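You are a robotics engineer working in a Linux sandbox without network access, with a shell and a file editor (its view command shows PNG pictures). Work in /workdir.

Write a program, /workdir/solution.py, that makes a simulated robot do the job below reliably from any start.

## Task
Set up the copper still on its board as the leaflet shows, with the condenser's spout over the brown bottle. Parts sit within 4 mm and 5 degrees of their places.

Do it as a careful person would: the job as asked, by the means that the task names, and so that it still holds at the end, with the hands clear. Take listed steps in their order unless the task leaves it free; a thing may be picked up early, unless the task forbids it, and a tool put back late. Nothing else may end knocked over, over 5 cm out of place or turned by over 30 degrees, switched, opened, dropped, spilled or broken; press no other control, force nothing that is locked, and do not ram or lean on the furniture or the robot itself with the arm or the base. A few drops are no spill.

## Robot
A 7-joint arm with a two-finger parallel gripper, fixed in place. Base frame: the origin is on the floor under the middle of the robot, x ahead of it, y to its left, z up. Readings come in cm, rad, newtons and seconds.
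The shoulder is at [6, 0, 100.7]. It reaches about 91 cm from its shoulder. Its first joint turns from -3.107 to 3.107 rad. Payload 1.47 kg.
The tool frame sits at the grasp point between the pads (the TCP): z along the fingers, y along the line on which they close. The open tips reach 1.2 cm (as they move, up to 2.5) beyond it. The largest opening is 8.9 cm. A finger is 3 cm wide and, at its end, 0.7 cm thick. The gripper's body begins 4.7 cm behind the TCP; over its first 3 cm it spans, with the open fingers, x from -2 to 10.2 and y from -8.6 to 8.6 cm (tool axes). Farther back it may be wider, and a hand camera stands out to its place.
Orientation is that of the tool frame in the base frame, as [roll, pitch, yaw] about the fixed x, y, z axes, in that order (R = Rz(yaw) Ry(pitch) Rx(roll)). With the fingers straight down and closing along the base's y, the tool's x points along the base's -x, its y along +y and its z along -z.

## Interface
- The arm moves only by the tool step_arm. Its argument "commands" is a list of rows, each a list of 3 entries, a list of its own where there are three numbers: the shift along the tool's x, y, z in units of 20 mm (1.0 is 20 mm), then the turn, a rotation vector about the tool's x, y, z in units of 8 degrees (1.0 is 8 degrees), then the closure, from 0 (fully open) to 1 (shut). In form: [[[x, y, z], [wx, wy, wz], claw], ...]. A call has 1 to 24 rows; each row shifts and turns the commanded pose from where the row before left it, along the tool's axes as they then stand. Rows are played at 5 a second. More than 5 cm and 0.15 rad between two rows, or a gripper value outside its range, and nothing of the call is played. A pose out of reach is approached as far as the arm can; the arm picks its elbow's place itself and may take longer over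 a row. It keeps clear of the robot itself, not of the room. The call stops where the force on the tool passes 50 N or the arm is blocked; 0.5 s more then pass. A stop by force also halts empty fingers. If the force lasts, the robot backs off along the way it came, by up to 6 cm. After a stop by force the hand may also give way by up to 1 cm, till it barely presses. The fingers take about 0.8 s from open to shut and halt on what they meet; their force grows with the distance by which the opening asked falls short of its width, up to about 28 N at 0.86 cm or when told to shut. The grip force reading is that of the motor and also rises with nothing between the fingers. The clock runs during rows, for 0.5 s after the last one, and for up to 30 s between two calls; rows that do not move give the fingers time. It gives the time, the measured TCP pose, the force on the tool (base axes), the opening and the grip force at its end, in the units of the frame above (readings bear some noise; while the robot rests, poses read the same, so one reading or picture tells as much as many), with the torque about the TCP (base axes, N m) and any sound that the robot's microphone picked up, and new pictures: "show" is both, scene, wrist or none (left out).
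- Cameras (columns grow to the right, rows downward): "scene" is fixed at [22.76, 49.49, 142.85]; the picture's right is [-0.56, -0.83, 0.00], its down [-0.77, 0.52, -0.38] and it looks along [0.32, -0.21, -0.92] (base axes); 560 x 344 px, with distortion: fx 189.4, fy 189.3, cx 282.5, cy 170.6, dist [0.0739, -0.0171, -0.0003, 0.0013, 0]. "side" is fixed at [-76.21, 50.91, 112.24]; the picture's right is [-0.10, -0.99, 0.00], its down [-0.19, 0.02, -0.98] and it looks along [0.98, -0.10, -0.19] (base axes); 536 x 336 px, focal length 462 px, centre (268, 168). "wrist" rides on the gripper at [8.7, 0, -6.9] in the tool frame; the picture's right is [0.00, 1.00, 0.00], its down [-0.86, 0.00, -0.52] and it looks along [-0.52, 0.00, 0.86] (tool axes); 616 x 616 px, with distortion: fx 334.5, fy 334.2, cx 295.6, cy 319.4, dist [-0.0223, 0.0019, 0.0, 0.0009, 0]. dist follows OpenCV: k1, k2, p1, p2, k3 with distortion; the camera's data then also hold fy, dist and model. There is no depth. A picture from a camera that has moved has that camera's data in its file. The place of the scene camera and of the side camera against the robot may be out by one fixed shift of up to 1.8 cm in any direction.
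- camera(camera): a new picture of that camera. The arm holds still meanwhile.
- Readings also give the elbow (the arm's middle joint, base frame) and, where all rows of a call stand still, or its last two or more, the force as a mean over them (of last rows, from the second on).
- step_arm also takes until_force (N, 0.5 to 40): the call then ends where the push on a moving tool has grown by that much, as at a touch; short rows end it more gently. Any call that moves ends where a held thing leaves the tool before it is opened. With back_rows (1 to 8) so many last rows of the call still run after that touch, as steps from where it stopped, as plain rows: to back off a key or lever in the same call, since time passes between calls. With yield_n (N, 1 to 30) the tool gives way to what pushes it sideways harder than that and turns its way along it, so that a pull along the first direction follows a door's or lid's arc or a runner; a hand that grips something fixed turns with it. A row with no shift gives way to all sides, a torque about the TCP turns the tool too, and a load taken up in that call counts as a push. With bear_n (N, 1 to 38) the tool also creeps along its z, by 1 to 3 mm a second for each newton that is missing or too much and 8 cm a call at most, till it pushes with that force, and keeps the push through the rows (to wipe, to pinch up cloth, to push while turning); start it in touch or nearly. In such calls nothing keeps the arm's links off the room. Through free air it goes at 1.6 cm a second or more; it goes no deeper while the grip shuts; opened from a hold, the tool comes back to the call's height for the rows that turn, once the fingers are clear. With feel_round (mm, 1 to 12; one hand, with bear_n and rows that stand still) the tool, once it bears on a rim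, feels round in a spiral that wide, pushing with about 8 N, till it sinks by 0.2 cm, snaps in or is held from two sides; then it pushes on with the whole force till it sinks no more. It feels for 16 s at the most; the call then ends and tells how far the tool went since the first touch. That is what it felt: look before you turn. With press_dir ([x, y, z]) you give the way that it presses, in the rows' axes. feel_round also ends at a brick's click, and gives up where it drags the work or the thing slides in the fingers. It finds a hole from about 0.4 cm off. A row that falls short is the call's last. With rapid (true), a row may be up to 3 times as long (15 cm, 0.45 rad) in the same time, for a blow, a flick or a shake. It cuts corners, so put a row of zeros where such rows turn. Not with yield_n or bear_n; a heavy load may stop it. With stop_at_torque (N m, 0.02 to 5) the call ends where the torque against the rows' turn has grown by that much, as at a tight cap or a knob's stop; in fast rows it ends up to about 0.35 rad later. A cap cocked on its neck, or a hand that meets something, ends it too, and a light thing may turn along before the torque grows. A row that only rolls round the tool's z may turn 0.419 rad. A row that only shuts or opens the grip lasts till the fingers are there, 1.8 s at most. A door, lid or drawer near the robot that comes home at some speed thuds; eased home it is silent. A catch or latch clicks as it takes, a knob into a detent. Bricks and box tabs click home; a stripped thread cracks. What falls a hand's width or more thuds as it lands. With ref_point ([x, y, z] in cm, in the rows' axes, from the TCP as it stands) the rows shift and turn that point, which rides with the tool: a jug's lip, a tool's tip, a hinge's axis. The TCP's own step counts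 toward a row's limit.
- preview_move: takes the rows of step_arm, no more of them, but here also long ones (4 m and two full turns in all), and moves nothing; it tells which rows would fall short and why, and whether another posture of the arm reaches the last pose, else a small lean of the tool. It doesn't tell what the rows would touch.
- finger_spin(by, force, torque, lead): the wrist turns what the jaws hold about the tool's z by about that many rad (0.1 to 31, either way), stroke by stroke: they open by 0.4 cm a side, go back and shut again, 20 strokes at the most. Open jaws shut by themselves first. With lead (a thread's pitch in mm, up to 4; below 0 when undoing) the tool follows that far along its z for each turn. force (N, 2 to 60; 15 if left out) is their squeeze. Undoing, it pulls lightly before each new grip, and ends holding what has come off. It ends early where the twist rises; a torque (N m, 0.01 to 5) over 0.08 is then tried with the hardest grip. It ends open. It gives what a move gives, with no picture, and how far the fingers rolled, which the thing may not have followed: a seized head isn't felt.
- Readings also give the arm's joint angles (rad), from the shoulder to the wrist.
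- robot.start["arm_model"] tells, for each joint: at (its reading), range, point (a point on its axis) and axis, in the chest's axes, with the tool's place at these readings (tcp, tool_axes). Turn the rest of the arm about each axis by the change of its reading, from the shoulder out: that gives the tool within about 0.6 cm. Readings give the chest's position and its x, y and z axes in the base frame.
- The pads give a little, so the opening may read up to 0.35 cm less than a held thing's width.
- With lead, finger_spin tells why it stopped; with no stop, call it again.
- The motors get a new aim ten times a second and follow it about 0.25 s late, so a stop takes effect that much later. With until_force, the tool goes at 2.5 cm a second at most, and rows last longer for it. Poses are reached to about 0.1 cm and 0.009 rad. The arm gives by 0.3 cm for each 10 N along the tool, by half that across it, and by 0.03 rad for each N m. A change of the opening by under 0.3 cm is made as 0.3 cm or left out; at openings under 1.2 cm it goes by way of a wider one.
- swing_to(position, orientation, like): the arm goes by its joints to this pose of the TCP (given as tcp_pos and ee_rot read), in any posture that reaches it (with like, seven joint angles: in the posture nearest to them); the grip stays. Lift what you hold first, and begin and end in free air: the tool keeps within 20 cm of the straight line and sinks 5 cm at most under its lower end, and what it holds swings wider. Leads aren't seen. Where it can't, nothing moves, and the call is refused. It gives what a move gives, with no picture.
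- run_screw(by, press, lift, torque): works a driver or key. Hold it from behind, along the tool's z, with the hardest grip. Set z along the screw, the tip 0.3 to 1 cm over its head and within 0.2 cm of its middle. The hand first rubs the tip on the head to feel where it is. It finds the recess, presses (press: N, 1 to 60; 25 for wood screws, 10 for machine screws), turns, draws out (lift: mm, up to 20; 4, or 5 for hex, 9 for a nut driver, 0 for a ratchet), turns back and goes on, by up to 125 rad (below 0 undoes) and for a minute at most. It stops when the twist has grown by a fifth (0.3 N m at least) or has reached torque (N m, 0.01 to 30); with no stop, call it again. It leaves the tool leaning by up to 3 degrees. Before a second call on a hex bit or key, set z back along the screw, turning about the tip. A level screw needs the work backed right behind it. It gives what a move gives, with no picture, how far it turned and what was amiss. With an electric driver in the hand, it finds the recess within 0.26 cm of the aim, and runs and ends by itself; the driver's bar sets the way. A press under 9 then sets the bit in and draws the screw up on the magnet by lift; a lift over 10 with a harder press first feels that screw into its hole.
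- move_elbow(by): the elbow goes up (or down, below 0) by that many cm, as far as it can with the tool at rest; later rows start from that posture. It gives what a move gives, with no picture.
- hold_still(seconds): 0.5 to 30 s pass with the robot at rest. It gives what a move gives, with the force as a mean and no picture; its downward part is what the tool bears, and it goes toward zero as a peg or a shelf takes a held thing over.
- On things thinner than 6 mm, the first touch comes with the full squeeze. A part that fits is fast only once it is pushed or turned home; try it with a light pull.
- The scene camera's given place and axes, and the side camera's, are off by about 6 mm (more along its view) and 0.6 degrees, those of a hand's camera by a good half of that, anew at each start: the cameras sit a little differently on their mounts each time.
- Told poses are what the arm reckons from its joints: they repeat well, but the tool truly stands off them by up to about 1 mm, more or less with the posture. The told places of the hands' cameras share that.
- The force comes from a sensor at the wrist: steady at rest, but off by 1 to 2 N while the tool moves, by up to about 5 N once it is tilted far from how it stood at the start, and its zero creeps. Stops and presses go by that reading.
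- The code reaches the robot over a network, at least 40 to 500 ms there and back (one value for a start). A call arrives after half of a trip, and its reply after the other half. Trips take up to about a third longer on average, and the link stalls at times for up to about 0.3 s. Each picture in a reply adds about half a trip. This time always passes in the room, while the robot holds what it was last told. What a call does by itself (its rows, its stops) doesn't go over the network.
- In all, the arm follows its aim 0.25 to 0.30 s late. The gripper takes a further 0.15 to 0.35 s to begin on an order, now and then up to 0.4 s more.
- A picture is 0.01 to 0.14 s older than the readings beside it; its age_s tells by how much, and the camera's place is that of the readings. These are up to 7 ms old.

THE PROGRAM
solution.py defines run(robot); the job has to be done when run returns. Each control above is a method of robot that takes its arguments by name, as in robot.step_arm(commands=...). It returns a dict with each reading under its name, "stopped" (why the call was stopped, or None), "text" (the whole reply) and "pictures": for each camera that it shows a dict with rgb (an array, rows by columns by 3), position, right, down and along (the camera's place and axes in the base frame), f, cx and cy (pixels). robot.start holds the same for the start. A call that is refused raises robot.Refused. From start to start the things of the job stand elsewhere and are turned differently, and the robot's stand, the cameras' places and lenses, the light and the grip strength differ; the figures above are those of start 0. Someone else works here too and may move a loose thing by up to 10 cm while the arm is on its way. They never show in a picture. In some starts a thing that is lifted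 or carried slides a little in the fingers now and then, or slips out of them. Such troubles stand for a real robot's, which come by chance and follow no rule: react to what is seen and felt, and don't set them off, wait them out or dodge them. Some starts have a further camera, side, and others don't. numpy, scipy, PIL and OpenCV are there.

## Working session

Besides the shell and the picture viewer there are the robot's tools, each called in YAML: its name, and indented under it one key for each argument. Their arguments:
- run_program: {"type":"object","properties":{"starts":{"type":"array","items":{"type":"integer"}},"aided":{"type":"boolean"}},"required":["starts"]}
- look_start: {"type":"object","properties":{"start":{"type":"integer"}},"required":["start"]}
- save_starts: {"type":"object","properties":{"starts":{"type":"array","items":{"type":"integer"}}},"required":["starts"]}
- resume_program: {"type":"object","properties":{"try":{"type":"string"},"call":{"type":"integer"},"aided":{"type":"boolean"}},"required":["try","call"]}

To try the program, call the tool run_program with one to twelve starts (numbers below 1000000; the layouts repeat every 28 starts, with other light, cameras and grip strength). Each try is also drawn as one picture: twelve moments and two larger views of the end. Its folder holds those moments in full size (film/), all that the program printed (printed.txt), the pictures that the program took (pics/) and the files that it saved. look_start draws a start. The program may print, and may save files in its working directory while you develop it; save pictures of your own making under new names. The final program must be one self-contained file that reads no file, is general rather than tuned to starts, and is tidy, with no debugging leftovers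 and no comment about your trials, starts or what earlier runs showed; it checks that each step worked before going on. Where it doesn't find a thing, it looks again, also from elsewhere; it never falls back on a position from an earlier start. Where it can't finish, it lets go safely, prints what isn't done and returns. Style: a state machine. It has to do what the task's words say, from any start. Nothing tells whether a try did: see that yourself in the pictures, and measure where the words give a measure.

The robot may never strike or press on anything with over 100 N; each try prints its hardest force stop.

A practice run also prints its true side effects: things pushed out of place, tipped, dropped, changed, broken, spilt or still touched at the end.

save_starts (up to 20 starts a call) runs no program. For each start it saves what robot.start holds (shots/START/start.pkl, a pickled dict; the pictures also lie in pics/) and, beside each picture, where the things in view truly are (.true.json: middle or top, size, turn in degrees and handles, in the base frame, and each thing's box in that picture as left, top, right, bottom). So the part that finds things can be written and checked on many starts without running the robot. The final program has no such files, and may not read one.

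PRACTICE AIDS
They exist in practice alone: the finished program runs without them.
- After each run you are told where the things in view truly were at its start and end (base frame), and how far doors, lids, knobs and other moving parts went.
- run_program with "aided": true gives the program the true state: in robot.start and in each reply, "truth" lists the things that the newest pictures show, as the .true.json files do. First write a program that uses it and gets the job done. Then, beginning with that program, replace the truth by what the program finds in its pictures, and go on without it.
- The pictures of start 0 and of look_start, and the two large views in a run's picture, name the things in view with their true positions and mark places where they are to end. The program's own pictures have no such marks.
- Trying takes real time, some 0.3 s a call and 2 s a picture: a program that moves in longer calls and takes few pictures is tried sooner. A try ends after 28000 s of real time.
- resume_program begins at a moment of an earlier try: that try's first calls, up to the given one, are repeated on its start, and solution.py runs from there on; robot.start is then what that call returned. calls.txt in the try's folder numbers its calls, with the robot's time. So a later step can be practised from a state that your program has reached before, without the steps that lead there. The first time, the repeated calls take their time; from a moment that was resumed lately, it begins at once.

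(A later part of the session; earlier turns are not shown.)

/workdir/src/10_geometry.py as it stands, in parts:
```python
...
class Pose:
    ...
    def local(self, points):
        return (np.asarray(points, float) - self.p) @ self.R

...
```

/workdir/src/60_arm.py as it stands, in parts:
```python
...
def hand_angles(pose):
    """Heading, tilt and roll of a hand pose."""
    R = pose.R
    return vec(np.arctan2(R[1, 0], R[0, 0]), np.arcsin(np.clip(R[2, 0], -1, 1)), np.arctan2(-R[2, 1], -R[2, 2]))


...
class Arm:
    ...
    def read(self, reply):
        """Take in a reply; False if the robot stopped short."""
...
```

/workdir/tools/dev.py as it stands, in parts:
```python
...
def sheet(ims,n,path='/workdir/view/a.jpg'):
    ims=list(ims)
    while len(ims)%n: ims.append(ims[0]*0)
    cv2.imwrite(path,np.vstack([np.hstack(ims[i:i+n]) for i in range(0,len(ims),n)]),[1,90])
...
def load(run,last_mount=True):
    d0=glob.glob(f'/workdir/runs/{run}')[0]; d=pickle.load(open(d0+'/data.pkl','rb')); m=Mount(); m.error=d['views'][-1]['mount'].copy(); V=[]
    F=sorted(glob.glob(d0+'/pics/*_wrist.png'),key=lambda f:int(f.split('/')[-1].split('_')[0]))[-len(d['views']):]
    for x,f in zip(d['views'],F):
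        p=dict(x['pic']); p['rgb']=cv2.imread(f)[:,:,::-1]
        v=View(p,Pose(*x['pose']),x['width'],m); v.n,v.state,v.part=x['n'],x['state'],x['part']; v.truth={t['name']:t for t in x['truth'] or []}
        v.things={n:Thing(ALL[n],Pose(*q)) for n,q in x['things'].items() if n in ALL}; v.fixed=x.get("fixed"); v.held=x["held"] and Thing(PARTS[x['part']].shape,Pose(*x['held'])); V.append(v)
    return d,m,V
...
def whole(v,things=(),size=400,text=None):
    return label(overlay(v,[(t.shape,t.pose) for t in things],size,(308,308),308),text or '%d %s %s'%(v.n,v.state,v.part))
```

```bash
cd /workdir; cat src/40_fit.py src/50_find.py; cat tools/dev.py tools/brief.py; ls runs | tail -5
```

```text
# ---------------------------------------------------------------------------
# Fitting shapes to pictures
# ---------------------------------------------------------------------------

FALLEN = rad(25)  # the lean from which a part no longer counts as standing


@dataclass
class Thing:
    shape: Shape
    pose: Pose

    @property
    def centre(self):
        return self.pose(self.shape.centre)

    @property
    def upright(self):
        return self.pose.lean < rad(1)

    @property
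    def fallen(self):
        return self.pose.lean > FALLEN

    @property
    def bottom(self):
        return self.pose(self.shape.skin)[:, 2].min()

    def sinks_into(self, table):
        return self.bottom < table - 0.6

    def lifted_onto(self, table):
        """The thing raised if it reaches a little into the table."""
        if self.sinks_into(table):
            return self
        return Thing(self.shape, self.pose.shifted(UP * max(table - self.bottom, 0)))

    def hides(self, points, eye):
        return self.shape.hides(self.pose.local(points), self.pose.local(eye))

    def distance(self, points, within):
        return self.shape.distance(self.pose.local(points), within)


def in_sight(view, points, others):
    seen = view.shows(view.project(points))
    for other in others:
        if seen.any():
            seen[seen] = ~other.hides(points[seen], view.pose.p)
    return seen


def visible_contour(view, thing, others=()):
    """The contour points that the view should show, in the thing's frame, and their normals in the picture."""
    points, tangents = thing.shape.contour(thing.pose.local(view.pose.p))
    seen = in_sight(view, thing.pose(points), others)
    points, tangents = points[seen], tangents[seen]
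    along = unit(view.project(thing.pose(points + 0.02 * tangents)) - view.project(thing.pose(points)))
    return points, along[:, ::-1] * [1, -1]


def moved(pose, change, pivot):
    """A pose shifted by change[:3] and turned about pivot by change[3:]."""
    return pose.turned(rotation(change[3:]), pivot).shifted(change[:3])


def refine(thing, views, slack, others=(), axes=np.eye(3)):
    """Draw a thing's contour onto the edges nearby.

    slack tells how far it may shift along and turn about each of the axes."""
    spread = np.kron(np.eye(2), axes) * np.asarray(slack, float)
    contours = [(view, *visible_contour(view, thing, others)) for view in views]
    contours = [contour for contour in contours if len(contour[1]) >= 8]
    amount, pose = np.zeros(6), thing.pose
    for reach in (5, 3, 3, 2, 2) if contours else ():
        equations = []
        for view, points, normal in contours:
            placed = pose(points)
            uv = view.project(placed)
            push = np.stack([np.sum((view.project(placed + 0.01 * e) - uv) * normal, 1) for e in np.eye(3)], 1) / 0.01
            equations.append((np.c_[push, np.cross(placed - thing.centre, push)] @ spread,
                              *view.nearest_edge(uv, normal, reach)))
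        rows, offsets, clear = (np.concatenate(column) for column in zip(*equations))
        step = np.zeros(6)
        for _ in range(4):
            trust = 0.3 * clear ** 2 / (1 + ((offsets - rows @ step) / (0.35 * reach)) ** 2)
            step = np.linalg.solve(rows.T @ (rows * trust[:, None]) + np.eye(6), rows.T @ (trust * offsets) - amount)
        amount += step
        pose = moved(thing.pose, spread @ amount, thing.centre)
    return Thing(thing.shape, pose)


# ---------------------------------------------------------------------------
# Finding things
# ---------------------------------------------------------------------------

def edge_match(thing, views, others=(), shifts=np.zeros((1, 3))):
    """How well the thing's contour lies on edges, for each shift of the thing."""
    total, count = np.zeros(len(shifts)), 12
    for view in views:
        points, normal = visible_contour(view, thing, others)
        stride = 1 + len(points) * len(shifts) // 150000
        direction = np.round(np.arctan2(normal[::stride, 1], normal[::stride, 0]) * BINS / np.pi).astype(int) % BINS
        pixels = view.pixel(view.project(thing.pose(points[::stride]) + shifts[:, None]))
        total += stride * view.edges()[direction, pixels].sum(1) / 127
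        count += len(points)
    return total / count


def colour_match(thing, views, others=()):
    """How much of the thing's visible face has its own colours."""
    total, count = 0.0, 4.0
    for view in views:
        points, materials, area = thing.shape.face(thing.pose.local(view.pose.p))
        points = thing.pose(points)
        area = area * in_sight(view, points, others)
        total += area @ view.colours()[view.pixel(view.project(points)), materials]
        count += area.sum()
    return total / count


def match(thing, views, others=()):
    return float(np.sqrt(max(edge_match(thing, views, others)[0], 0) * colour_match(thing, views, others)))


def slide(things, views, others, span, axes=np.eye(3)):
    """Each thing shifted within span to where its contour matches best; the best match first."""
    pixel = min(norm(view.pose.p - things[0].centre) / view.K[0, 0] for view in views)
    step = max(2.2 * pixel, max(span) / (6 if min(span) else 20))
    shifts = np.array(list(itertools.product(*[step * np.arange(-int(half / step), int(half / step) + 1)
                                               for half in span]))) @ axes.T
    scores = np.array([edge_match(thing, views, others, shifts) for thing in things])
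    return [Thing(things[i].shape, things[i].pose.shifted(shifts[scores[i].argmax()]))
            for i in np.argsort(-scores.max(1))]


def snap(thing, views, slack, others=(), span=(1.0, 1.0, 0), turns=(0,)):
    """Shift a thing within span and turn it to where its contour matches best, then refine it."""
    turned = [Thing(thing.shape, thing.pose.turned(rotation(UP * turn), thing.centre)) for turn in turns]
    return refine(slide(turned, views, others, span)[0], views, slack, others)


def share_in_sight(thing, view, others):
    whole = len(thing.shape.contour(thing.pose.local(view.pose.p))[0])
    return len(visible_contour(view, thing, others)[0]) / max(whole, 1)


def best_views(thing, views, others, count):
    """The views that show most of the thing, and largest."""
    def worth(view):
        return share_in_sight(thing, view, others) / norm(view.pose.p - thing.centre)

    return sorted(views, key=worth, reverse=True)[:count]


def attitudes(shape):
    """Rotations that cover all the ways in which the shape can be turned."""
    step = rad(9 if shape is PIPE else 15)
    spins = np.arange(40) * step if shape is PIPE else [0]
    angles = [(spin, lean, yaw) for lean in np.arange(0, np.pi + 0.01, step) for spin in spins
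              for yaw in np.linspace(0, 2 * np.pi, 1 + int(2 * np.pi * abs(np.sin(lean)) / step), endpoint=False)]
    return Rotation.from_euler("zyz", angles).as_matrix()


class Evidence:
    """Cells in a box above the table, and how much each looks like each material from all sides."""

    def __init__(self, views, frame, size, cell):
        self.frame, self.cell = frame, cell  # the frame lies in a lower corner of the box
        cells = frame(np.stack(np.meshgrid(*[np.arange(0, side, cell) for side in size], indexing="ij"), -1))
        total, count = np.float32(0.5 * np.log(0.1)), 0.5
        for view in views:
            uv = view.project(cells)
            seen = view.shows(uv)[..., None]
            total = total + np.log(view.colours()[view.pixel(uv)].astype(np.float32) + 0.1) * seen
            count = count + seen
        likeness = (np.exp(total / count) - 0.1) * np.clip(count / 2 - 0.25, 0, 1) ** 2
        self.likeness = np.ascontiguousarray(likeness.transpose(3, 0, 1, 2), np.float32)

    @staticmethod
    def probes(shape, lowest):
        """Points that should have the shape's colours (weight above 0) and points round it that should not.

        lowest tells how far the surface at such a point may face down."""
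        rows = []
        for material in np.unique(shape.materials):
            own = np.flatnonzero((shape.materials == material) & (shape.normals[:, 2] >= lowest))
            chosen = np.random.default_rng(0).permutation(own)[:50]
            points, normals = shape.skin[chosen], shape.normals[chosen]
            halo = points + 1.4 * normals
            for group, weight in ((points - 0.2 * normals, 1.0), (halo[shape.distance(halo, 1.0) > 0.9], -0.5)):
                rows += [(*point, material, weight * np.sqrt(len(own)) / len(chosen)) for point in group]
        rows = np.array(rows, np.float32)
        return rows[:, :3], rows[:, 3].astype(int), rows[:, 4] / np.maximum(rows[:, 4], 0).sum()

    def padded(self, shape):
        """The likenesses with more cells all round, enough to hold the shape, and how many those are."""
        rim = int((norm(np.ptp(shape.bounds.box, axis=0)) + 2) / self.cell) + 1
        wider = np.pad(self.likeness, [(0, 0), (rim, rim), (rim, rim), (0, 0)], mode="edge")
        return np.pad(wider, [(0, 0)] * 3 + [(rim, rim)]), rim

    def standing(self, shape, height, spins, count):
        """The likeliest things of that shape that stand upright at that height."""
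        (padded, rim), (rows, columns, _) = self.padded(shape), self.likeness.shape[1:]
        points, materials, weights = self.probes(shape, -0.5)
        poses, scores = [Pose.upright(UP * height, 2 * np.pi * i / spins) for i in range(spins)], []
        for pose in poses:
            cells = np.round(pose(points) / self.cell).astype(int) + rim
            scores.append(sum(weight * padded[material, i:i + rows, j:j + columns, k]
                              for (i, j, k), material, weight in zip(cells.tolist(), materials, weights)))
        scores, found, reach = np.array(scores), [], int(np.ceil(1.6 / self.cell))
        least = max(0.3 * scores.max(), 0.02)
        while len(found) < count and scores.max() > least:
            r, i, j = np.unravel_index(scores.argmax(), scores.shape)
            found.append(Thing(shape, self.frame @ poses[r].shifted(self.cell * vec(i, j, 0))))
            alike = [shape is not BOARD or abs(wrap(pose.yaw - poses[r].yaw)) < rad(30) for pose in poses]
            scores[alike, max(i - reach, 0):i + reach + 1, max(j - reach, 0):j + reach + 1] = 0
        return found

    def tumbled(self, shape, count):
        """For each of the likeliest places, the likeliest things of that shape in any attitude."""
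        (padded, rim), size = self.padded(shape), np.ptp(shape.bounds.box, axis=0) / self.cell
        points, materials, weights = self.probes(shape, -1.0)
        anchor, turns = vec(6.05, 0, 7.55) if shape is PIPE else shape.centre, attitudes(shape)
        strides = np.array(padded.strides) // padded.itemsize
        steps = (np.round((points - anchor) @ turns.transpose(0, 2, 1) / self.cell).astype(int) + rim) @ strides[1:]
        steps += materials * strides[0]
        lowest = ((shape.skin - anchor) @ turns[:, 2].T).min(0)
        tint = np.tensordot(np.bincount(materials, np.maximum(weights, 0), len(PALETTE)), self.likeness, 1)
        inner, outer = (gaussian_filter(tint, share * size.min(), mode="nearest") for share in (0.25, 0.7))
        blobs = (inner - 1.4 * outer).ravel()
        cells, groups = np.indices(tint.shape).reshape(3, -1).T, []
        for _ in range(2 * count):
            near = np.flatnonzero(norm(cells - cells[blobs.argmax()]) < 0.5 * norm(size) + 1)
            spots = cells[near[np.argsort(-blobs[near])[:80 if shape is PIPE else 250]]]
            blobs[near] = -1
            scores = np.array([padded.take(steps + spot @ strides[1:]) @ weights for spot in spots])
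            scores[self.cell * spots[:, 2:] + lowest < -1.2] = 0  # it would reach into the table
            best = np.argsort(-scores.max(0))[:70]
            poses = [Pose(self.cell * spots[scores[:, i].argmax()], turns[i]) @ Pose(-anchor) for i in best]
            groups.append((scores.max(), [Thing(shape, self.frame @ pose) for pose in poses]))
        groups.sort(key=lambda group: -group[0])
        return [things for score, things in groups[:count] if score > max(0.3 * groups[0][0], 0.02)]
import glob, pickle, sys, os, time, json
import numpy as np
np.set_printoptions(precision=2,suppress=True,linewidth=170)
for _f in sorted(glob.glob('/workdir/src/[0-8]*.py')): exec(compile(open(_f).read(),_f,'exec'))
def views1():
    m=Mount(); m.error=np.load('/workdir/tools/corr1.npy'); V=[]
    for f in sorted(glob.glob('/workdir/runs/006_start1/v_*.pkl'))+sorted(glob.glob('/workdir/runs/005_start1/v_*.pkl')):
        d=pickle.load(open(f,'rb')); w=[6.69,4.41,2.2,0][len(V)-24] if d['tag']=='claw' else 8.87
        v=View(d['pic'],Pose(d['pos'],Rotation.from_euler('xyz',d['rot']).as_matrix()),w,m); v.tag=d['tag']; V.append(v)
    return V
def overlay(v,things,size=300,centre=None,half=None,col=(0,255,0),gamma=0.8):
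    P=[v.project(p(s.contour(p.local(v.pose.p))[0])) for s,p in things]; A=np.vstack(P) if P else np.zeros((1,2))
    c=(A.max(0)+A.min(0))/2 if centre is None else np.array(centre,float); h=max(np.ptp(A,axis=0).max()/2*1.15+4,12) if half is None else half
    k=size/(2*h); M=np.array([[-k,0,size/2+k*c[0]],[0,-k,size/2+k*c[1]]])
    im=cv2.warpAffine(v.rgb[:,:,::-1].copy(),M,(size,size),flags=cv2.INTER_CUBIC); im=(255*(im/255.)**gamma).astype(np.uint8)
    for q in P:
        for u,ok in zip(q@M[:,:2].T+M[:,2],v.shows(q)):
            if abs(u).max()<5000: cv2.circle(im,tuple((u*16).round().astype(int).tolist()),14,col if ok else (0,0,255),-1,cv2.LINE_AA,4)
    return im
def sheet(ims,n,path='/workdir/view/a.jpg'):
    ims=list(ims)
    while len(ims)%n: ims.append(ims[0]*0)
    cv2.imwrite(path,np.vstack([np.hstack(ims[i:i+n]) for i in range(0,len(ims),n)]),[1,90])
def label(im,t):
    cv2.putText(im,str(t),(3,14),0,0.45,(0,0,0),3); cv2.putText(im,str(t),(3,14),0,0.45,(0,255,255),1); return im
def truth(s):
    out={}
    for f in glob.glob(f'/workdir/shots/{s}/pics/*.true.json'):
        j=json.load(open(f))
        for t in (j if isinstance(j,list) else j['things']): out[t['name']]=t
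    return out
def table_frame(s):
    "pose of start-1-like table frame in the base frame of start s"
    t=truth(s)['swan neck pipe']
    yaw=rad(t['yaw']+90); c=np.array(t['centre'],float)
    R=rotation(UP*yaw)
    t1=truth(1)['swan neck pipe']
    return Pose(c-R@np.array(t1['centre']),R)
def survey(s,cal=True,aim=False):
    f=sorted(glob.glob(f'/workdir/runs/00[89]_start{s}/data.pkl'))[-1]; d=pickle.load(open(f,'rb')); m=Mount(); V=[]
    c=f'/workdir/tools/mount{s}.npy'
    if cal and os.path.exists(c): m.error=np.load(c)
    for x in d['views']:
        v=View(x['pic'],Pose(*x['pose']),x['width'],m); v.tag=x['tag']
        if aim: v.told=Pose(*x['aim'])@Pose(*x['pose']).inverse()@v.told; v.update()
        V.append(v)
    return m,V
STARTS=[0,2,3,5,8,11,17,20,23,25,27]
NAMES={'spirit burner':BURNER,'receiver bottle':BOTTLE,'stove ring':STOVE,'copper pot':POT,'herb sieve':SIEVE,'herb column':COLUMN,'onion head':HEAD,'condenser cup':CUP,'cooling coil':COIL,'swan neck pipe':PIPE,'dial thermometer':DIAL}
def true_pose(t):
    n=t['name']; yaw=rad(t['yaw']); c=np.array(t['centre'],float); c[2]=t['foot_top_z'][0]
    if n=='condenser cup': c-=level(yaw,2.05)
    if n=='swan neck pipe': c-=level(yaw,5.8)
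    return Pose.upright(c,yaw)
def true_things(s):
    T=truth(s); out={n:Thing(sh,true_pose(T[n])) for n,sh in NAMES.items()}
    out['board']=Thing(BOARD,table_frame(s)@Pose((48.3,-0.44,73))); out['rack']=Thing(RACK,out['swan neck pipe'].pose)
    return out
TRUE=dict(zip(PARTS,NAMES))
ALL={**{n:p.shape for n,p in PARTS.items()},**{n:f[0] for n,f in FITTINGS.items()},'leaflet':LEAFLET,'foot':LEAFLET_FOOT,'rack':RACK}
def load(run,last_mount=True):
    d0=glob.glob(f'/workdir/runs/{run}')[0]; d=pickle.load(open(d0+'/data.pkl','rb')); m=Mount(); m.error=d['views'][-1]['mount'].copy(); V=[]
    F=sorted(glob.glob(d0+'/pics/*_wrist.png'),key=lambda f:int(f.split('/')[-1].split('_')[0]))[-len(d['views']):]
    for x,f in zip(d['views'],F):
        p=dict(x['pic']); p['rgb']=cv2.imread(f)[:,:,::-1]
        v=View(p,Pose(*x['pose']),x['width'],m); v.n,v.state,v.part=x['n'],x['state'],x['part']; v.truth={t['name']:t for t in x['truth'] or []}
        v.things={n:Thing(ALL[n],Pose(*q)) for n,q in x['things'].items() if n in ALL}; v.fixed=x.get("fixed"); v.held=x["held"] and Thing(PARTS[x['part']].shape,Pose(*x['held'])); V.append(v)
    return d,m,V
def bench_at(v):
    b=Bench(v.things['plank'].pose); b.things=dict(v.things); b.fixed=set(v.fixed or b.fixed); b.cluttered=False; return b
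def whole(v,things=(),size=400,text=None):
    return label(overlay(v,[(t.shape,t.pose) for t in things],size,(308,308),308),text or '%d %s %s'%(v.n,v.state,v.part))
import sys,glob,re
normal={('find_board','survey'),('survey','identify'),('choose','approach'),('choose','choose'),('choose','inspect'),('approach','reach'),('reach','grasp'),('grasp','lift'),('lift','carry'),('carry','align'),('align','seat'),('seat','release'),('release','check'),('check','choose'),('inspect','withdraw'),('withdraw','report'),('report','None'),('dropped','look_again'),('carry','dropped'),('look_again','identify'),('lift','put_down'),('put_down','release')}
mx=int(sys.argv[2]) if len(sys.argv)>2 else 14
for d in sorted(glob.glob('/workdir/runs/%s*'%sys.argv[1]),key=lambda d:int(d.split('start')[-1])):
    L=open(d+'/log.txt').read().split('\n'); out=[]; part=''; touches=[]; sw=0; last=0; end=''
    for l in L:
        m=re.match(r'\s*(\d+)\s+(\d+)s (\w+)\s+cpu\s+\S+ -> (\w+) ?(.*)',l)
        if m:
            if m[3]=='choose' and m[4]=='approach': part=m[5].split(' ')[0]
            if m[3]=='seat' and len(touches)>1: out.append('   %s touches %s'%(part,' '.join(touches)))
            if m[3]=='seat': touches=[]
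            slow=m[3]=='check' and int(m[1])-last>1 and part!='cup'
            if ((m[3],m[4]) not in normal and m[5]!='missing [] fallen []') or 'refit' in m[5] or 'PARK' in m[5] or slow: out.append('%s %s %s>%s %s'%(m[1],part,m[3],m[4],m[5].split(' | ')[0][:110]))
            last=int(m[1]); end=m[2]
        elif ' swing [' in l: sw+=1
        elif 'until 7' in l and 'left the' not in l: touches.append(re.search(r'foot (\S+)',l)[1])
        elif l.startswith(('Traceback','  File "solution.py", line 21','  File "solution.py", line 22')) or (l.startswith('    ') and not l.startswith('    #') and 'REFUSED' not in l): pass
        elif l.strip(): out.append(re.sub(r'mean force[^/]*|stopped in row \d+: |;? ?the commanded pose[^/]*|step_arm |until None ','',l.strip())[:150])
    print('==',d.split('/')[-1],'calls',last,'t',end,'swings',sw,open(d+'/printed.txt').read().strip()[:150]); out and print(*out[:mx],sep='\n')
035_start1033
035_start1034
035_start1035
035_start1036
035_start1037
```

```bash
cd /workdir; python tools/brief.py 035_start1037 90; echo; python tools/brief.py 035_start1030 50; python tools/brief.py 035_start1036 50; cat tools/devtail.py
```

```text
== 035_start1037 calls 278 t 660 swings 17 Not in place: bottle, stove, pot, sieve, column, head, cup, coil, pipe, thermometer. Reason: the bottle doesn't get to its place.
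24 thermometer choose>approach thermometer PARK>0 h0 t0 hand [10.  0. -0.]
   burner touches 1.01 1.63
#88 off [ 0.38 -0.27 -0.53] F [ 0.  -0.3 -0.3] w 2.56 foot 8.13 | the held thing left the tool
107 bottle identify>choose missing [] fallen [('bottle', 104)]
107 coil choose>approach coil PARK>0 h0 t0 hand [-30.   0.  -0.]
#124 until 4.0 off [ 0.04 -0.02  1.12] F [0.2 0.4 0.5] w 1.96 foot 0.12 | touch
127 bottle choose>approach bottle PARK>90 h0 t90 hand [ 78. -14.  -1.]
133 bottle approach>choose bottle lean 91 err [-0.87 -3.43  2.61] tilt 90 yaw -6 at [ -4.96 -25.94   1.9 ]
133 bottle choose>approach bottle PARK>90 h0 t90 hand [76. -1.  5.]
#153 until 4.0 off [ 0.06 -0.02  0.97] F [0.4 0.6 0.7] w 3.64 foot 1.82 | touch
156 bottle choose>approach bottle PARK>0 h2 t-70 hand [-127.   18.   10.]
161 bottle approach>choose bottle lean 101 err [-1.86 -2.86  3.3 ] tilt 90 yaw -42 at [ -1.46 -31.37   2.69]
161 bottle choose>approach bottle PARK>90 h0 t90 hand [ 57. -11.  -2.]
167 bottle approach>choose bottle lean 89 err [-1.9  -3.    2.42] tilt 90 yaw 3 at [ -1.51 -31.51   1.81]
167 bottle choose>approach bottle PARK>0 h2 t-70 hand [-129.   19.   14.]
#173 off [-0.35 -0.57  0.72] F [-15.1  -2.5  17.6] w 3.67  |
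174 bottle approach>look_again  missing ['bottle']
189 bottle identify>choose missing [] fallen [('bottle', 89)]
189 bottle choose>approach bottle PARK>0 h2 t-70 hand [-128.   18.   12.]
197 bottle approach>choose bottle lean 98 err [-1.94 -2.94  3.05] tilt 90 yaw -73 at [ -1.54 -31.45   2.44]
197 bottle choose>approach bottle PARK>90 h0 t90 hand [56. -8. -2.]
#215 until 4.0 off [0.03 0.05 1.12] F [0.3 0.2 1.3] w 3.64 foot 1.95 | touch
218 bottle choose>approach bottle PARK>0 h2 t-70 hand [-127.   18.   10.]
226 bottle approach>choose bottle lean 98 err [-1.94 -2.92  2.99] tilt 90 yaw -80 at [ -1.54 -31.43   2.48]
226 bottle choose>approach bottle PARK>90 h0 t90 hand [57. -8. -1.]
#244 until 4.0 off [ 0.06 -0.06  1.08] F [0.1 0.4 1.2] w 3.64 foot 1.92 | touch
247 bottle choose>approach bottle PARK>0 h2 t-70 hand [-128.   18.   10.]
#257 until 4.0 off [0.05 0.13 0.37] F [-0.4 -0.6  1.5] w 3.76  | touch
#266 until 4.0 off [ 0.01 -0.04  1.11] F [-0.1 -1.4  0.9] w 2.16 foot 0.12 | touch
276 bottle check>choose bottle lean 0 err [-0.05  0.   -0.09] tilt 0 yaw 59 at [ -6.96 -31.1    0.  ]
276 bottle choose>give_up  the bottle doesn't get to its place
276 bottle give_up>withdraw 

== 035_start1030 calls 287 t 531 swings 15 Not in place: cup, coil, pipe, thermometer. Reason: the hand has no room to take the cup.
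#90 off [ 0.25  0.98 -0.24] F [-0.4  0.3  0.1] w 8.88 foot 8.11 | / FORCED DROP stove left the tool
90 stove carry>carry 
107 stove approach>choose stove lean 13 err [ 0.23 -0.61  1.3 ] tilt 14 yaw 105 at [-4.22 15.11  1.14]
#275 off [ 0.   -0.04  0.07] F [-0.6 -0.3 -0.1] w 4.76 foot 12.77 | the held thing left the tool
286 cup identify>choose missing [] fallen [('cup', 89)]
286 cup choose>give_up  the hand has no room to take the cup
286 cup give_up>withdraw 
== 035_start1036 calls 207 t 454 swings 13 Not in place: column, head, cup, coil, pipe, thermometer. Reason: the hand has no room to take the column.
23  identify>choose missing [] fallen [('thermometer', 38)]
#59 off [-10.7   -6.98  -0.12] F [-0.1 -0.1 -0.2] w 5.31 foot 8.35 | / FORCED DROP bottle left the tool
69 bottle identify>choose missing [] fallen [('thermometer', 38)]
87 bottle align>seat refit [-0.15  0.01  0.32] bottle lean 6 err [-0.13  0.12 -0.27] tilt 2 yaw -115
171 column approach>choose column lean 0 err [ 0.1   0.14 -0.08] tilt 0 yaw 92 at [18.32 20.32  0.  ]
#191 off [ 0.01  0.05 -0.03] F [-0.1  0.  -0.3] w 7.29 foot 6.44 | / FORCED DROP column left the tool
206 column identify>choose missing [] fallen [('thermometer', 38), ('column', 89)]
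206 column choose>give_up  the hand has no room to take the column
206 column give_up>withdraw 


# ---- development recorder (not part of the program)
import pickle, time, traceback
np.set_printoptions(precision=2, suppress=True, linewidth=200)
TRUE = dict(zip(PARTS, ['spirit burner','receiver bottle','stove ring','copper pot','herb sieve','herb column','onion head','condenser cup','cooling coil','swan neck pipe','dial thermometer']))
LOG = open('log.txt', 'w'); REC = dict(views=[], calls=[], truth={}); CUR = dict(state='', job=None)
def log(*a): print(*a, file=LOG, flush=True)
def true_foot(name):
    t = REC['truth'].get(TRUE.get(name))
    if not t: return None
    c = vec(*t['centre']); c[2] = t['foot_top_z'][0]
    return c - level(rad(t['yaw']), {'cup': 2.05, 'pipe': 5.8}.get(name, 0)), t.get('tilt'), t['yaw']
class Recorder:
    def __init__(self, robot): self.robot, self.start, self.Refused, self.n, self.t = robot, robot.start, robot.Refused, 0, 0; self.note(robot.start); self.plan()
    def plan(self):
        rng = np.random.default_rng(int(np.asarray(self.start['pictures']['wrist']['rgb']).sum()) + SEED)
        names = [n for n in DROPS if n in PARTS] + list(rng.permutation(list(PARTS))[:sum(n == 'any' for n in DROPS)])
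        self.drops = {n: int(rng.integers(0, 7)) for n in names}
    def note(self, r):
        self.t = r.get('time_s', self.t)
        for t in r.get('truth') or []: REC['truth'][t['name']] = t
    def __getattr__(self, name):
        def call(**k):
            job = CUR['job']; forced = False
            if name == 'step_arm' and job and job.held and CUR['state'] == 'carry' and job.part.name in self.drops and len(k['commands']) > 3:
                rows = k['commands']; at = self.drops[job.part.name]
                if at >= len(rows) - 1: self.drops[job.part.name] = max(at - len(rows), 0)
                else:
                    del self.drops[job.part.name]; forced = True
                    k['commands'] = rows[:at] + [[a, b, max(1 - job.grip.hold.opening / OPEN, 0)] for a, b, c in rows[at:at + 3]] + [[[0, 0, 0], [0, 0, 0], max(1 - job.grip.hold.opening / OPEN, 0)]] * 3
            try: r = getattr(self.robot, name)(**k)
            except self.Refused as e: log('    REFUSED', name, str(e)[:200]); raise
            self.n += 1; self.note(r); job = CUR['job']
            if forced: r['stopped'] = 'forced'; r['text'] += '\nFORCED DROP %s left the tool' % job.part.name
            if name == 'camera':
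                p = dict(r['pictures']['wrist']); p['rgb'] = None
                REC['views'].append(dict(n=self.n, pic=p, state=CUR['state'], part=job.part and job.part.name, pose=(job.arm.pose.p, job.arm.pose.R), width=job.arm.width, truth=r.get('truth'), held=job.held and (job.held.pose.p, job.held.pose.R), things=dump(job), fixed=job.bench and set(job.bench.fixed), mount=job.arm.mount.error.copy()))
                return r
            P = Pose(r['tcp_pos'], Rotation.from_euler('xyz', r['ee_rot']).as_matrix()); A = Pose(k['position'], Rotation.from_euler('xyz', k['orientation']).as_matrix()) if name == 'swing_to' else job.arm.aim
            extra = [l for l in r['text'].split('\n') if not l.startswith(('time_s', 'tcp_pos', 'ee_rot', 'wrist_force', 'torque', 'grip_', 'joint', 'elbow', 'chest')) and l.strip()]
            REC['calls'].append(dict(n=self.n, name=name, state=CUR['state'], pose=(P.p, P.R), aim=(A.p, A.R), joints=r['joint angles'], force=r['wrist_force'], width=r['grip_width'], stopped=r['stopped'], extra=extra, until=k.get('until_force'), rows=len(k.get('commands', [])), held=bool(job.held)))
            off = not P.near(A, 0.35, 0.035)
            if r.get('stopped') or off or any(w in r['text'] for w in ('thud', 'click', 'sound')):
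                log('    #%d %s' % (self.n, name), 'until', k.get('until_force'), 'off', P.p - A.p, 'F', np.array(r['wrist_force']), 'w', r['grip_width'], 'foot %.2f' % ((P @ job.held.pose).p[2] - job.bench.frame.p[2]) if job.held else '', '|', ' / '.join(extra).replace('the force on the tool changed by as much as was asked', 'touch')[:150])
            if name == 'swing_to' and CUR['state'] != 'find_board': log('    #%d swing' % self.n, job.arm.joints[:3], '->', np.array(r['joint angles'][:3]))
            return r
        return call
def dump(job): return {n: (t.pose.p, t.pose.R) for n, t in job.bench.things.items()} if job.bench else {}
def traced(name):
    f = getattr(Job, name)
    def g(self):
        CUR['state'] = name; t = time.process_time(); before = self.held
        try: nxt = f(self)
        except Exception: log(traceback.format_exc()); raise
        x = ''
        def err(n, pose):
            tf = true_foot(n)
            return '%s lean %.0f %s' % (n, np.degrees(pose.lean), '' if tf is None else 'err %s tilt %s yaw %.0f' % (pose.p - tf[0], tf[1], np.degrees(wrap(pose.yaw - rad(tf[2])))))
        p = self.part and self.part.name
        if name == 'identify': x = 'missing %s fallen %s' % ([q.name for q in self.bench.missing()], [(n, round(np.degrees(t.pose.lean))) for n, t in self.bench.things.items() if n in PARTS and t.pose.lean > .05])
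        if name == 'choose' and nxt == self.approach: x = '%s %sh%d t%.0f hand %s' % (p, 'PARK>%.0f ' % np.degrees(self.goal.lean) * self.parking, self.part.holds.index(self.grip.hold), np.degrees(self.grip.pinch.tilt), np.degrees(hand_angles(self.bench.things[p].pose @ self.grip.hand)).round())
        if name in ('approach', 'reach', 'check') and p in self.bench.things: x = err(p, self.bench.things[p].pose) + ' at %s' % self.bench.frame.local(self.bench.things[p].pose.p)
        if name == 'grasp': x = 'w %.2f' % self.arm.width
        if name in ('align', 'seat') and self.held and before is not self.held: x = 'refit %s ' % (self.held.pose.p - before.pose.p)
        if name == 'align' and self.held: x += err(p, self.arm.pose @ self.held.pose) + ' '.join(' | ' + err(n, self.bench.things[n].pose) for n in self.bench.bases(self.part) if n in self.bench.things)
        if name == 'seat' and self.held: x += 'off %s' % (self.arm.pose.p - self.seated_hand().p)
        if nxt == self.look_again: x += ' missing %s' % [q.name for q in self.bench.missing()]
        if nxt == self.give_up: x += ' ' + self.problem
        log('%4d %5.0fs %-9s cpu %4.1f -> %s %s' % (self.arm.robot.n, self.arm.robot.t, name, time.process_time() - t, nxt and nxt.__name__, x))
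        return nxt
    g.__name__ = name; setattr(Job, name, g)
for _n in STATES: hasattr(Job, _n) and traced(_n)
def run(robot):
    job = CUR['job'] = Job(Recorder(robot))
    try: job.run()
    finally:
        REC['start'] = {k: v for k, v in robot.start.items() if k != 'pictures'}; REC['things'] = dump(job); pickle.dump(REC, open('data.pkl', 'wb'))
```

```bash
cd /workdir; cat src/20_kit.py; cat src/70_plan.py
```

```text
# ---------------------------------------------------------------------------
# The kit. Each shape has its origin in the middle of its foot and z up.
# ---------------------------------------------------------------------------

WOOD, WALNUT, COPPER, BRASS, IRON, GLASS, PALE = range(7)
OPEN = 8.87  # the hand's largest opening


def rod(material, radius, low, high, at=(0, 0, 0)):
    return Lathe(material, [(0, low), (radius, low), (radius, high), (0, high)], at)


def sleeve(material, outer, inner, low, high, at=(0, 0, 0)):
    return Lathe(material, [(inner, low), (outer, low), (outer, high), (inner, high)], at)


BURNER = Shape(
    Lathe(BRASS, [(0, 0), (2.37, 0), (2.42, 1.9), (2.37, 2.14), (1.08, 2.7), (1.08, 3.42), (0, 3.42)]),
    rod(PALE, 0.32, 3.42, 4.26))
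BOTTLE = Shape(
    Lathe(GLASS, [(0, 0), (1.84, 0), (1.81, 5.0), (1.1, 6.05), (1.09, 7.2), (0.83, 7.2), (0.83, 3), (0, 3)]))
STOVE = Shape(sleeve(IRON, 4.3, 3.95, 0, 5.6))
POT = Shape(
    Lathe(COPPER, [(0, 0), (3.7, 0), (3.7, 0.8),
                   *curve((4.45, 0.8), (4.84, 1.8), (4.92, 2.8), (4.43, 4.5), (2.8, 5.75)),
                   (2.8, 7.8), (2.62, 7.8), (2.5, 5.6), (1.87, 5.6), (1.87, 5.3), (4.4, 3.5), (0, 0.4)]))
SIEVE = Shape(rod(PALE, 2.34, 0, 0.28), rod(PALE, 0.29, 0.28, 2.38), rod(BRASS, 0.68, 2.38, 3.58))
COLUMN = Shape(
    sleeve(BRASS, 2.35, 2.0, 0, 1.0),
    Lathe(COPPER, [(2.0, 1.0), (2.8, 1.0), (2.82, 5.2), (2.62, 5.2), (2.55, 4.7), (2.5, 1.3), (2.0, 1.3)]))
HEAD = Shape(
    rod(BRASS, 2.35, 0, 1.0),
    Lathe(COPPER, [(0, 1), *curve((2.86, 1), (3.3, 1.8), (3.42, 2.55), (3.0, 3.66), (2.04, 4.45), (1.13, 5.17)),
                   (0.97, 5.62), (0, 5.62)]),
    Lathe(BRASS, [(0, 5.62), (0.97, 5.62), (0.97, 7.22), (0.83, 7.22), (0.62, 6.8), (0.62, 5.7), (0, 5.7)]))
CUP = Shape(
    Lathe(COPPER, [(0, 0), (2.89, 0), (2.9, 6.6), (2.68, 6.6), (2.63, 0.4), (0, 0.4)]),
    Tube(BRASS, 0.3, [(2.9, 0, 1.8), (6.0, 0, 1.3), (6.7, 0, 0.9), (6.75, 0, 0.3)]))
COIL = Shape(
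    sleeve(COPPER, 2.38, 1.88, 0, 5.22),
    Lathe(BRASS, [(0, 6.9), (0.97, 6.9), (0.97, 9.0), (0.83, 9.0), (0.65, 8.6), (0.65, 7.4), (0, 7.4)]))
PIPE = Shape(
    Tube(COPPER, 0.49, [(0, 0, 7.8), (0, 0, 8.55), (0.18, 0, 9.05), (0.65, 0, 9.32), (1.3, 0, 9.27), (10.55, 0, 5.93),
                        (11.15, 0, 5.55), (11.5, 0, 5.0), (11.6, 0, 4.45), (11.6, 0, 2.4)]),
    *[Lathe(BRASS, [(0, 0), (0.4, 0), (0.5, 0.7), (0.5, 2.0), (0, 2.0)], at) for at in ((0, 0, 5.38), (11.6, 0, 0))],
    Lathe(BRASS, [(0, 9.3), (0.55, 9.3), (0.78, 9.75), (0.78, 11.8), (0.48, 11.8), (0.3, 11.4), (0.3, 9.6), (0, 9.6)],
          (1.55, 0, 0)))
DIAL = Shape(
    Lathe(PALE, [(0, 0), (0.19, 0.15), (0.19, 1.95), (0.58, 1.95), (0.58, 2.55),
                 (1.46, 2.55), (1.46, 3.68), (0, 3.68)]))

# The board's frame: origin under its middle, y along it to the burner's ring, x to the leaflet.
PLANK = Shape(Block(WALNUT, (-6.0, -14, 0), (6.0, 14, 1.6), 1.0))
BIG_RING = Shape(Lathe(BRASS, [(2.55, 0), (3.83, 0), (3.8, 0.4), (3.62, 0.78), (2.78, 0.78), (2.58, 0.4)]))
SMALL_RING = Shape(sleeve(BRASS, 2.42, 2.1, 0, 0.87))
STAND = Shape(Lathe(BRASS, [(0, 0), (1.97, 0), (1.97, 0.38), (0.88, 1.2), (0.88, 7.6), (3.5, 7.6), (3.5, 9.1),
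                            (3.28, 9.1), (3.05, 8.5), (3.02, 8.1), (0, 8.1)]))
FITTINGS = {"plank": (PLANK, (0, 0, 0)), "big ring": (BIG_RING, (0, 7.35, 1.6)),
            "stand": (STAND, (0, -4.18, 1.6)), "small ring": (SMALL_RING, (0, -10.87, 1.6))}
BOARD = Shape(PLANK.solids[0], *[Lathe(BRASS, shape.solids[0].outline, at)
                                 for shape, at in FITTINGS.values() if shape is not PLANK])

# The rack, in the frame of the pipe that stands in it.
RACK = Shape(
    Block(WALNUT, (-1.7, -1.7, -0.8), (18.4, 1.7, 0), 1.0),
    rod(WALNUT, 1.25, 0, 7.0), rod(WALNUT, 1.25, 0, 2.0, (11.6, 0, 0)), rod(WALNUT, 1.25, 0, 2.0, (16.7, 0, 0)))
# The parts that don't stand by themselves, and the poses in which the rack can hold them.
RACKED = {"pipe": [Pose.upright((0, 0, 0), yaw) for yaw in rad([0, 35, -35, 215, 145])],
          "thermometer": [Pose((16.7, 0, 0.05))]}

# The leaflet's frame: origin in the middle of its lower edge, y along that edge, z up its face.
LEAFLET = Shape(Block(PALE, (0, -21, 0), (0.4, 21, 30.5), 1.5))
LEAFLET_LEAN = rad(18.3)
LEAFLET_FOOT = Shape(Block(PALE, (0, -21, 0), (13, 21, 0.4), 5.0))

# What the arm keeps out of, in the board's frame. The surroundings: wall, window sill, counter and what is on it.
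TABLE = Shape(Block(WOOD, (-22.8, -36.5, -5), (21.5, 37.2, 0), 50.0))
CLUTTER = Shape(Block(WOOD, (-22.8, -36.5, -5), (21.5, 37.2, 13), 50.0))
SURROUNDINGS = Shape(*[Block(WOOD, low, high, 50.0) for low, high in (
    ((21.4, -90, -5), (40, 90, 90)),
    ((15.4, 10.3, 21.7), (21.5, 90, 25.3)),
    ((-45, -90, -5), (21.5, -37.2, 18.4)),
    ((-35, -90, 18), (21.5, -46, 43)))])


@dataclass(frozen=True, eq=False)
class Hold:
    """A stretch of a part that the fingers can take, from low to high along the z of a frame on the part.

    It is round about that z or, if flat, has two faces across the frame's y."""
    width: float
    low: float
    high: float
    frame: Pose = Pose()
    flat: bool = False

    @property
    def opening(self):
        return min(self.width + 1.6, OPEN)

    def fills(self, gap, leeway):
        """Whether shut fingers that stand so far apart are on it."""
        return abs(gap - self.width + 0.1) < min(leeway, 0.6 * self.width)


def from_below(height):
    return Pose(UP * height, rotation(vec(np.pi, 0, 0)))


def along(*ends):
    """The holds on a straight stretch of the pipe, from either end; x and z of the ends are given."""
    ends = [vec(x, 0, z) for x, z in ends]
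    return [Hold(1.0, 0, norm(b - a), Pose(a, rotation(vec(0, np.arctan2(*(b - a)[::2]), 0))))
            for a, b in (ends, ends[::-1])]


def by_faces(thickness, low, high, height):
    """The holds on the two ends of a disc or drum whose middle is at that height."""
    frames = [Pose(UP * height, rotation(vec(way * np.pi / 2, 0, 0))) for way in (-1, 1)]
    return [Hold(thickness, low, high, frame, flat=True) for frame in frames]


@dataclass(frozen=True)
class Part:
    name: str
    shape: Shape
    base: str  # what it goes on
    seat: float  # the height of its foot over the foot of its base
    depth: float  # how far it goes in
    holds: tuple  # the best first
    lies: float = rad(90)  # how far it leans when it rests on its side


PIPE_SPAN, WELL = 11.6, vec(1.55, 0, 0)
CUP_BODY, SPOUT = Shape(CUP.solids[0]), Shape(CUP.solids[1])

# In the leaflet's order.
PARTS = {part.name: part for part in (
    Part("burner", BURNER, "big ring", 0.0, 0.75,
         (Hold(4.84, 0.92, 2.0), Hold(4.84, 0, 2.0, from_below(2.0)))),
    Part("bottle", BOTTLE, "small ring", 0.0, 0.87,
         (Hold(3.7, 2.3, 5.0), Hold(3.7, 3.4, 5.0), Hold(2.16, 6.0, 7.2), Hold(3.7, 2.0, 5.0, from_below(5.0)))),
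    Part("stove", STOVE, "big ring", 0.0, 0.75,
         (Hold(8.6, 2.6, 5.6), Hold(8.6, 3.8, 5.6), *by_faces(5.6, 2.6, 4.3, 2.8))),
    Part("pot", POT, "stove", 4.8, 0.8,
         (Hold(5.64, 5.95, 7.8),), rad(116)),
    Part("sieve", SIEVE, "pot", 5.6, 2.2,
         (Hold(1.36, 1.95, 3.58), Hold(1.36, 2.45, 3.58), Hold(4.68, -0.8, 0.28, from_below(0.28))), rad(117)),
    Part("column", COLUMN, "pot", 6.8, 1.0,
         (Hold(5.64, 1.9, 5.2), Hold(5.64, 3.2, 5.2), Hold(5.64, 1.2, 4.2, from_below(5.2)),
          *by_faces(5.2, 1.0, 2.8, 2.6))),
    Part("head", HEAD, "column", 4.2, 1.0,
         (Hold(1.92, 5.4, 7.22), Hold(6.84, 1.6, 3.1), Hold(6.84, 3.7, 5.2, from_below(7.22))), rad(120)),
    Part("cup", CUP, "stand", 8.1, 1.0,
         (Hold(5.78, 3.0, 6.6), Hold(5.78, 4.5, 6.6), Hold(5.78, 2.5, 6.6, from_below(6.6)))),
    Part("coil", COIL, "cup", 0.4, 6.2,
         (Hold(1.92, 6.8, 9.0), Hold(1.92, 7.5, 9.0), Hold(4.76, 2.2, 5.2), Hold(4.76, 2.2, 5.2, from_below(5.2)))),
    Part("pipe", PIPE, "coil", 7.4, 2.1,
         (Hold(1.56, 10.15, 11.8, Pose(WELL)), *along((3.3, 8.55), (6.7, 7.32)), *along((6.7, 7.32), (10.5, 5.95)),
          *along((11.6, 0.3), (11.6, 4.6)), *along((0, 5.4), (0, 8.7)))),
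    Part("thermometer", DIAL, "pipe", 9.8, 1.95,
         (Hold(2.94, 2.1, 3.68), Hold(2.94, 2.6, 3.68), Hold(2.94, 0.15, 1.13, from_below(3.68)),
          *by_faces(1.13, 0.72, 1.46, 3.115),
          Hold(0.38, 1.9, 3.6, from_below(3.68)), Hold(0.38, -1.2, 1.8), Hold(0.38, 0.3, 1.8))))}


# ---------------------------------------------------------------------------
# Planning
# ---------------------------------------------------------------------------

ROOMY = 3.0
CAMERA = Pose((8.7, 0, -6.9), [[0, -0.857, -0.516], [1, 0, 0], [0, -0.516, 0.857]])


def stacked(poses):
    return np.array([pose.p for pose in poses]), np.array([pose.R for pose in poses])


def backed(hand, by, slant=0.0):
    """The hand drawn back along its fingers, or at a slant to them in the plane of the pads."""
    return hand.shifted(-by * hand.R @ vec(np.sin(slant), 0, np.cos(slant)))


def clearance(points, radii, obstacles):
    """For each obstacle and each row of balls, the least gap between them, ROOMY at the most."""
    gaps = np.full((len(obstacles), *points.shape[:2]), ROOMY)
    for thing, own in zip(obstacles, gaps):
        local = thing.pose.local(points)
        near = thing.shape.bounds.distance(local) - radii < ROOMY
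        if near.any():
            size = np.broadcast_to(radii, near.shape)[near]
            own[near] = thing.shape.distance(local[near], ROOMY + size.max()) - size
    return np.minimum(gaps.min(2), ROOMY)


class Planner:
    """Finds poses and ways for the hand, given as balls with what it holds, among obstacles."""

    def __init__(self, kin, balls, obstacles):
        self.kin, self.balls, self.obstacles = kin, balls, obstacles

    def gaps(self, poses):
        places, frames = stacked(poses)
        points = places[:, None] + self.balls[:, :3] @ frames.transpose(0, 2, 1)
        return clearance(points, self.balls[:, 3], self.obstacles)

    def assess(self, poses, reserve=0.0):
        """For each pose: the gap to each obstacle (-inf if out of reach), and how awkward the posture is."""
        joints, spare, forearm = self.kin.solve(*stacked(poses))
        gaps, able = np.full((len(self.obstacles), len(poses)), -np.inf), np.flatnonzero(spare > reserve)
        if len(able):
            gaps[:, able] = np.minimum(self.gaps([poses[i] for i in able]),
                                       clearance(forearm[able], np.array(self.kin.LINK_RADIUS), self.obstacles))
        return gaps, np.maximum(1 - spare / 4, 0) + (joints[:, 6] / 2.2) ** 4 + joints[:, 4] ** 2

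    def rate(self, poses, reserve=0.0):
        """For each pose: the least gap, and a cost for tight gaps and awkward postures."""
        gaps, awkward = self.assess(poses, reserve)
        return gaps.min(0), awkward + 3 * np.sum(np.maximum(1 - gaps / 2, 0) ** 3, 0)

    def may_swing(self, joints, pose):
        """Whether the hand stays clear, and much as it points, while the joints go to their proper posture."""
        poses = [Pose(*each) for each in zip(*self.kin.forward(np.linspace(joints, self.kin.posture(pose), 12))[:2])]
        return self.gaps(poses).min() > 2.5 and max(angle_between(each.axis, pose.axis) for each in poses) < rad(30)

    def effort(self, a, b):
        return np.hypot(norm(b.p - a.p), 20 * norm(self.kin.turning(a, b))) + 4

    def side_exits(self, pose):
        """Where the way straight up is tight: the roomiest poses to the side, and those above them."""
        if self.gaps([pose.shifted(UP * rise) for rise in (4, 8, 12)]).min() >= 2:
            return []
        shifts = [level(way, far) + UP * 1.5 for way in rad(np.arange(0, 360, 30)) for far in (4, 8)]
        shifts = [shift for shift in shifts
                  if self.gaps([pose.shifted(share * shift) for share in (0.33, 0.67, 1)]).min() > 0.4]
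        shifts.sort(key=lambda shift: self.rate([pose.shifted(shift + UP * rise) for rise in (0, 4, 8, 12)])[1].sum())
        return [pose.shifted(shift + UP * rise) for shift in shifts[:4] for rise in (0, 6, 12)]

    def crossroads(self, ends):
        """Poses above the ends, and drawn in toward the robot, through which a way may lead."""
        poses = []
        for end, other in (ends, ends[::-1]):
            poses += self.side_exits(end)
            azimuth, radius = self.kin.azimuth(end.p), norm((end.p - self.kin.shoulder)[:2])
            heights = [h for h in self.kin.shoulder[2] + np.arange(-14, 17, 5) if h > end.p[2] + 2]
            poses += [backed(end, by) for by in (4, 8, 14)] + [end.shifted(UP * by) for by in (3, 7)]
            for height, drawn in itertools.product([end.p[2]] + heights, (0, 7, 16)):
                if radius - drawn > 33 or (drawn == 0 and height > end.p[2]):
                    point = self.kin.around(azimuth, radius - drawn, height)
                    poses += [Pose(point, end.R), Pose(point, other.R), hand_pose(point, azimuth, rad(15))]
        return poses

    def route(self, start, goal, margin, height):
        """The stops of a short way from start to goal that keeps the margin and, mostly, that height; or None."""
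        nodes = [start, goal] + self.crossroads([start, goal])
        gaps = self.rate(nodes)[0]
        nodes = nodes[:2] + [node for node, gap in zip(nodes[2:], gaps[2:]) if gap >= margin]
        low = [(node(self.balls[:, :3])[:, 2] - self.balls[:, 3]).min() < height for node in nodes]
        costs = np.zeros((len(nodes), len(nodes)))
        for (i, a), (j, b) in itertools.combinations(enumerate(nodes), 2):
            costs[i, j] = self.effort(a, b) + 3 * norm((b.p - a.p)[:2]) * (low[i] or low[j])
        tight = [(end.p, gap - 0.2) for end, gap in zip(nodes, np.maximum(gaps[:2], -15))]
        floor, checked = np.minimum(self.assess([start, goal])[0].min(1, keepdims=True) - 0.2, 0.3), set()
        for _ in range(400):
            before = dijkstra(costs, directed=False, indices=1, return_predecessors=True)[1]
            if before[0] < 0:
                break
            way = [0]
            while way[-1] != 1:
                way.append(before[way[-1]])
            for i, j in zip(way, way[1:]):
                if (i, j) not in checked:
                    poses = self.kin.between(nodes[i], nodes[j], 1.5)
                    needed = [min(margin, *(gap + 0.15 * norm(pose.p - p) for p, gap in tight)) for pose in poses]
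                    if (self.assess(poses)[0] < np.maximum(needed, floor)).any():
                        costs[i, j] = costs[j, i] = 0
                        break
                    checked.add((i, j))
            else:
                return [nodes[i] for i in way[1:]]
        return None

    def vantages(self, target, distance, heading, tilt):
        """Hand poses that show the target from about that distance, the nearest to these angles first."""
        poses, costs = [], []
        for turn, lean, scale, above in itertools.product(
                rad(np.arange(-100, 101, 20)), rad(np.arange(-15, 61, 15)), (0.85, 1, 1.2), rad([-5, 10, 25])):
            hand = hand_pose(target, heading + turn, lean)
            camera = hand @ CAMERA
            poses.append(hand.shifted(target - camera(scale * distance * vec(0, -np.sin(above), np.cos(above)))))
            costs.append(turn ** 2 + 2 * (lean - tilt) ** 2 + 8 * (scale - 1) ** 2 + 3 * (above - rad(10)) ** 2)
        gaps, awkward = self.rate(poses, 0.5)
        return [poses[i] for i in np.argsort(np.array(costs) + 0.3 * awkward) if gaps[i] >= 2.5]

    def hover(self, pose, least):
        """The pose raised by least or more, till it is clear of everything."""
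        poses = [pose.shifted(UP * (least + more)) for more in np.arange(0, 6.1, 0.5)]
        gaps = np.minimum(self.rate(poses)[0], 1.8)
        return poses[int(np.argmax(gaps > gaps.max() - 0.1))]
```

```bash
cd /workdir; cat > /tmp/e1.py <<'E'
exec(open('/workdir/tools/dev.py').read())
d,m,V=load('035_start1037')
vs=[v for v in V if 155<=v.n<=200]
print([(v.n,v.state) for v in vs])
ims=[]
for v in vs:
    if v.state=='approach':
        nxt=[w for w in V if w.n>v.n and 'bottle' in w.things][0]
        t=v.things.get('bottle')
        ims.append(whole(v,[t] if t else [],400))
sheet(ims[:9],3)
for c in d['calls']:
    if 168<=c['n']<=176: 
        b=V[-1].things['plank'].pose
        print(c['n'],c['name'],c['state'],b.local(c['pose'][0]),np.degrees(hand_angles(Pose(*c['pose']))).round(),c['force'],c['stopped'],np.array(c['joints']))
E
python /tmp/e1.py
```

```text
[(156, 'check'), (159, 'approach'), (161, 'approach'), (165, 'approach'), (167, 'approach'), (169, 'approach'), (171, 'approach'), (178, 'look_again'), (180, 'look_again'), (182, 'look_again'), (185, 'identify'), (187, 'identify'), (189, 'identify'), (191, 'approach'), (194, 'approach'), (197, 'approach'), (200, 'approach')]
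168 step_arm approach [  1.05 -24.83  19.8 ] [-98.  15.  -0.] [0.6, 0.0, 0.5] None [-0.63  0.1   0.2   2.08 -0.34  0.93  1.49]
170 step_arm approach [  4.15 -26.32  14.89] [-149.   15.    0.] [0.4, 0.0, 0.7] None [-0.52  0.41  0.1   1.74 -0.28  1.15  2.31]
172 step_arm approach [  5.09 -21.84  18.76] [-149.   15.    0.] [0.3, 0.2, 0.5] None [-0.46  0.35  0.12  1.73 -0.26  1.25  2.36]
173 step_arm approach [  4.72 -22.49   8.6 ] [-126.   30.    1.] [-15.1, -2.5, 17.6] None [-0.37  0.5   0.12  1.85 -0.64  1.07  2.32]
174 step_arm approach [  4.96 -21.83  16.47] [-143.   18.   -1.] [0.1, 0.4, 0.2] None [-0.44  0.39  0.13  1.74 -0.32  1.23  2.32]
175 step_arm look_again [  5.07 -21.86  19.13] [-143.   18.   -1.] [0.4, -0.1, 0.5] None [-0.44  0.36  0.13  1.7  -0.31  1.3   2.3 ]
176 step_arm look_again [  5.07 -21.87  19.09] [-143.   18.   -1.] [0.2, 0.0, 0.4] None [-0.44  0.36  0.13  1.7  -0.31  1.3   2.3 ]
```

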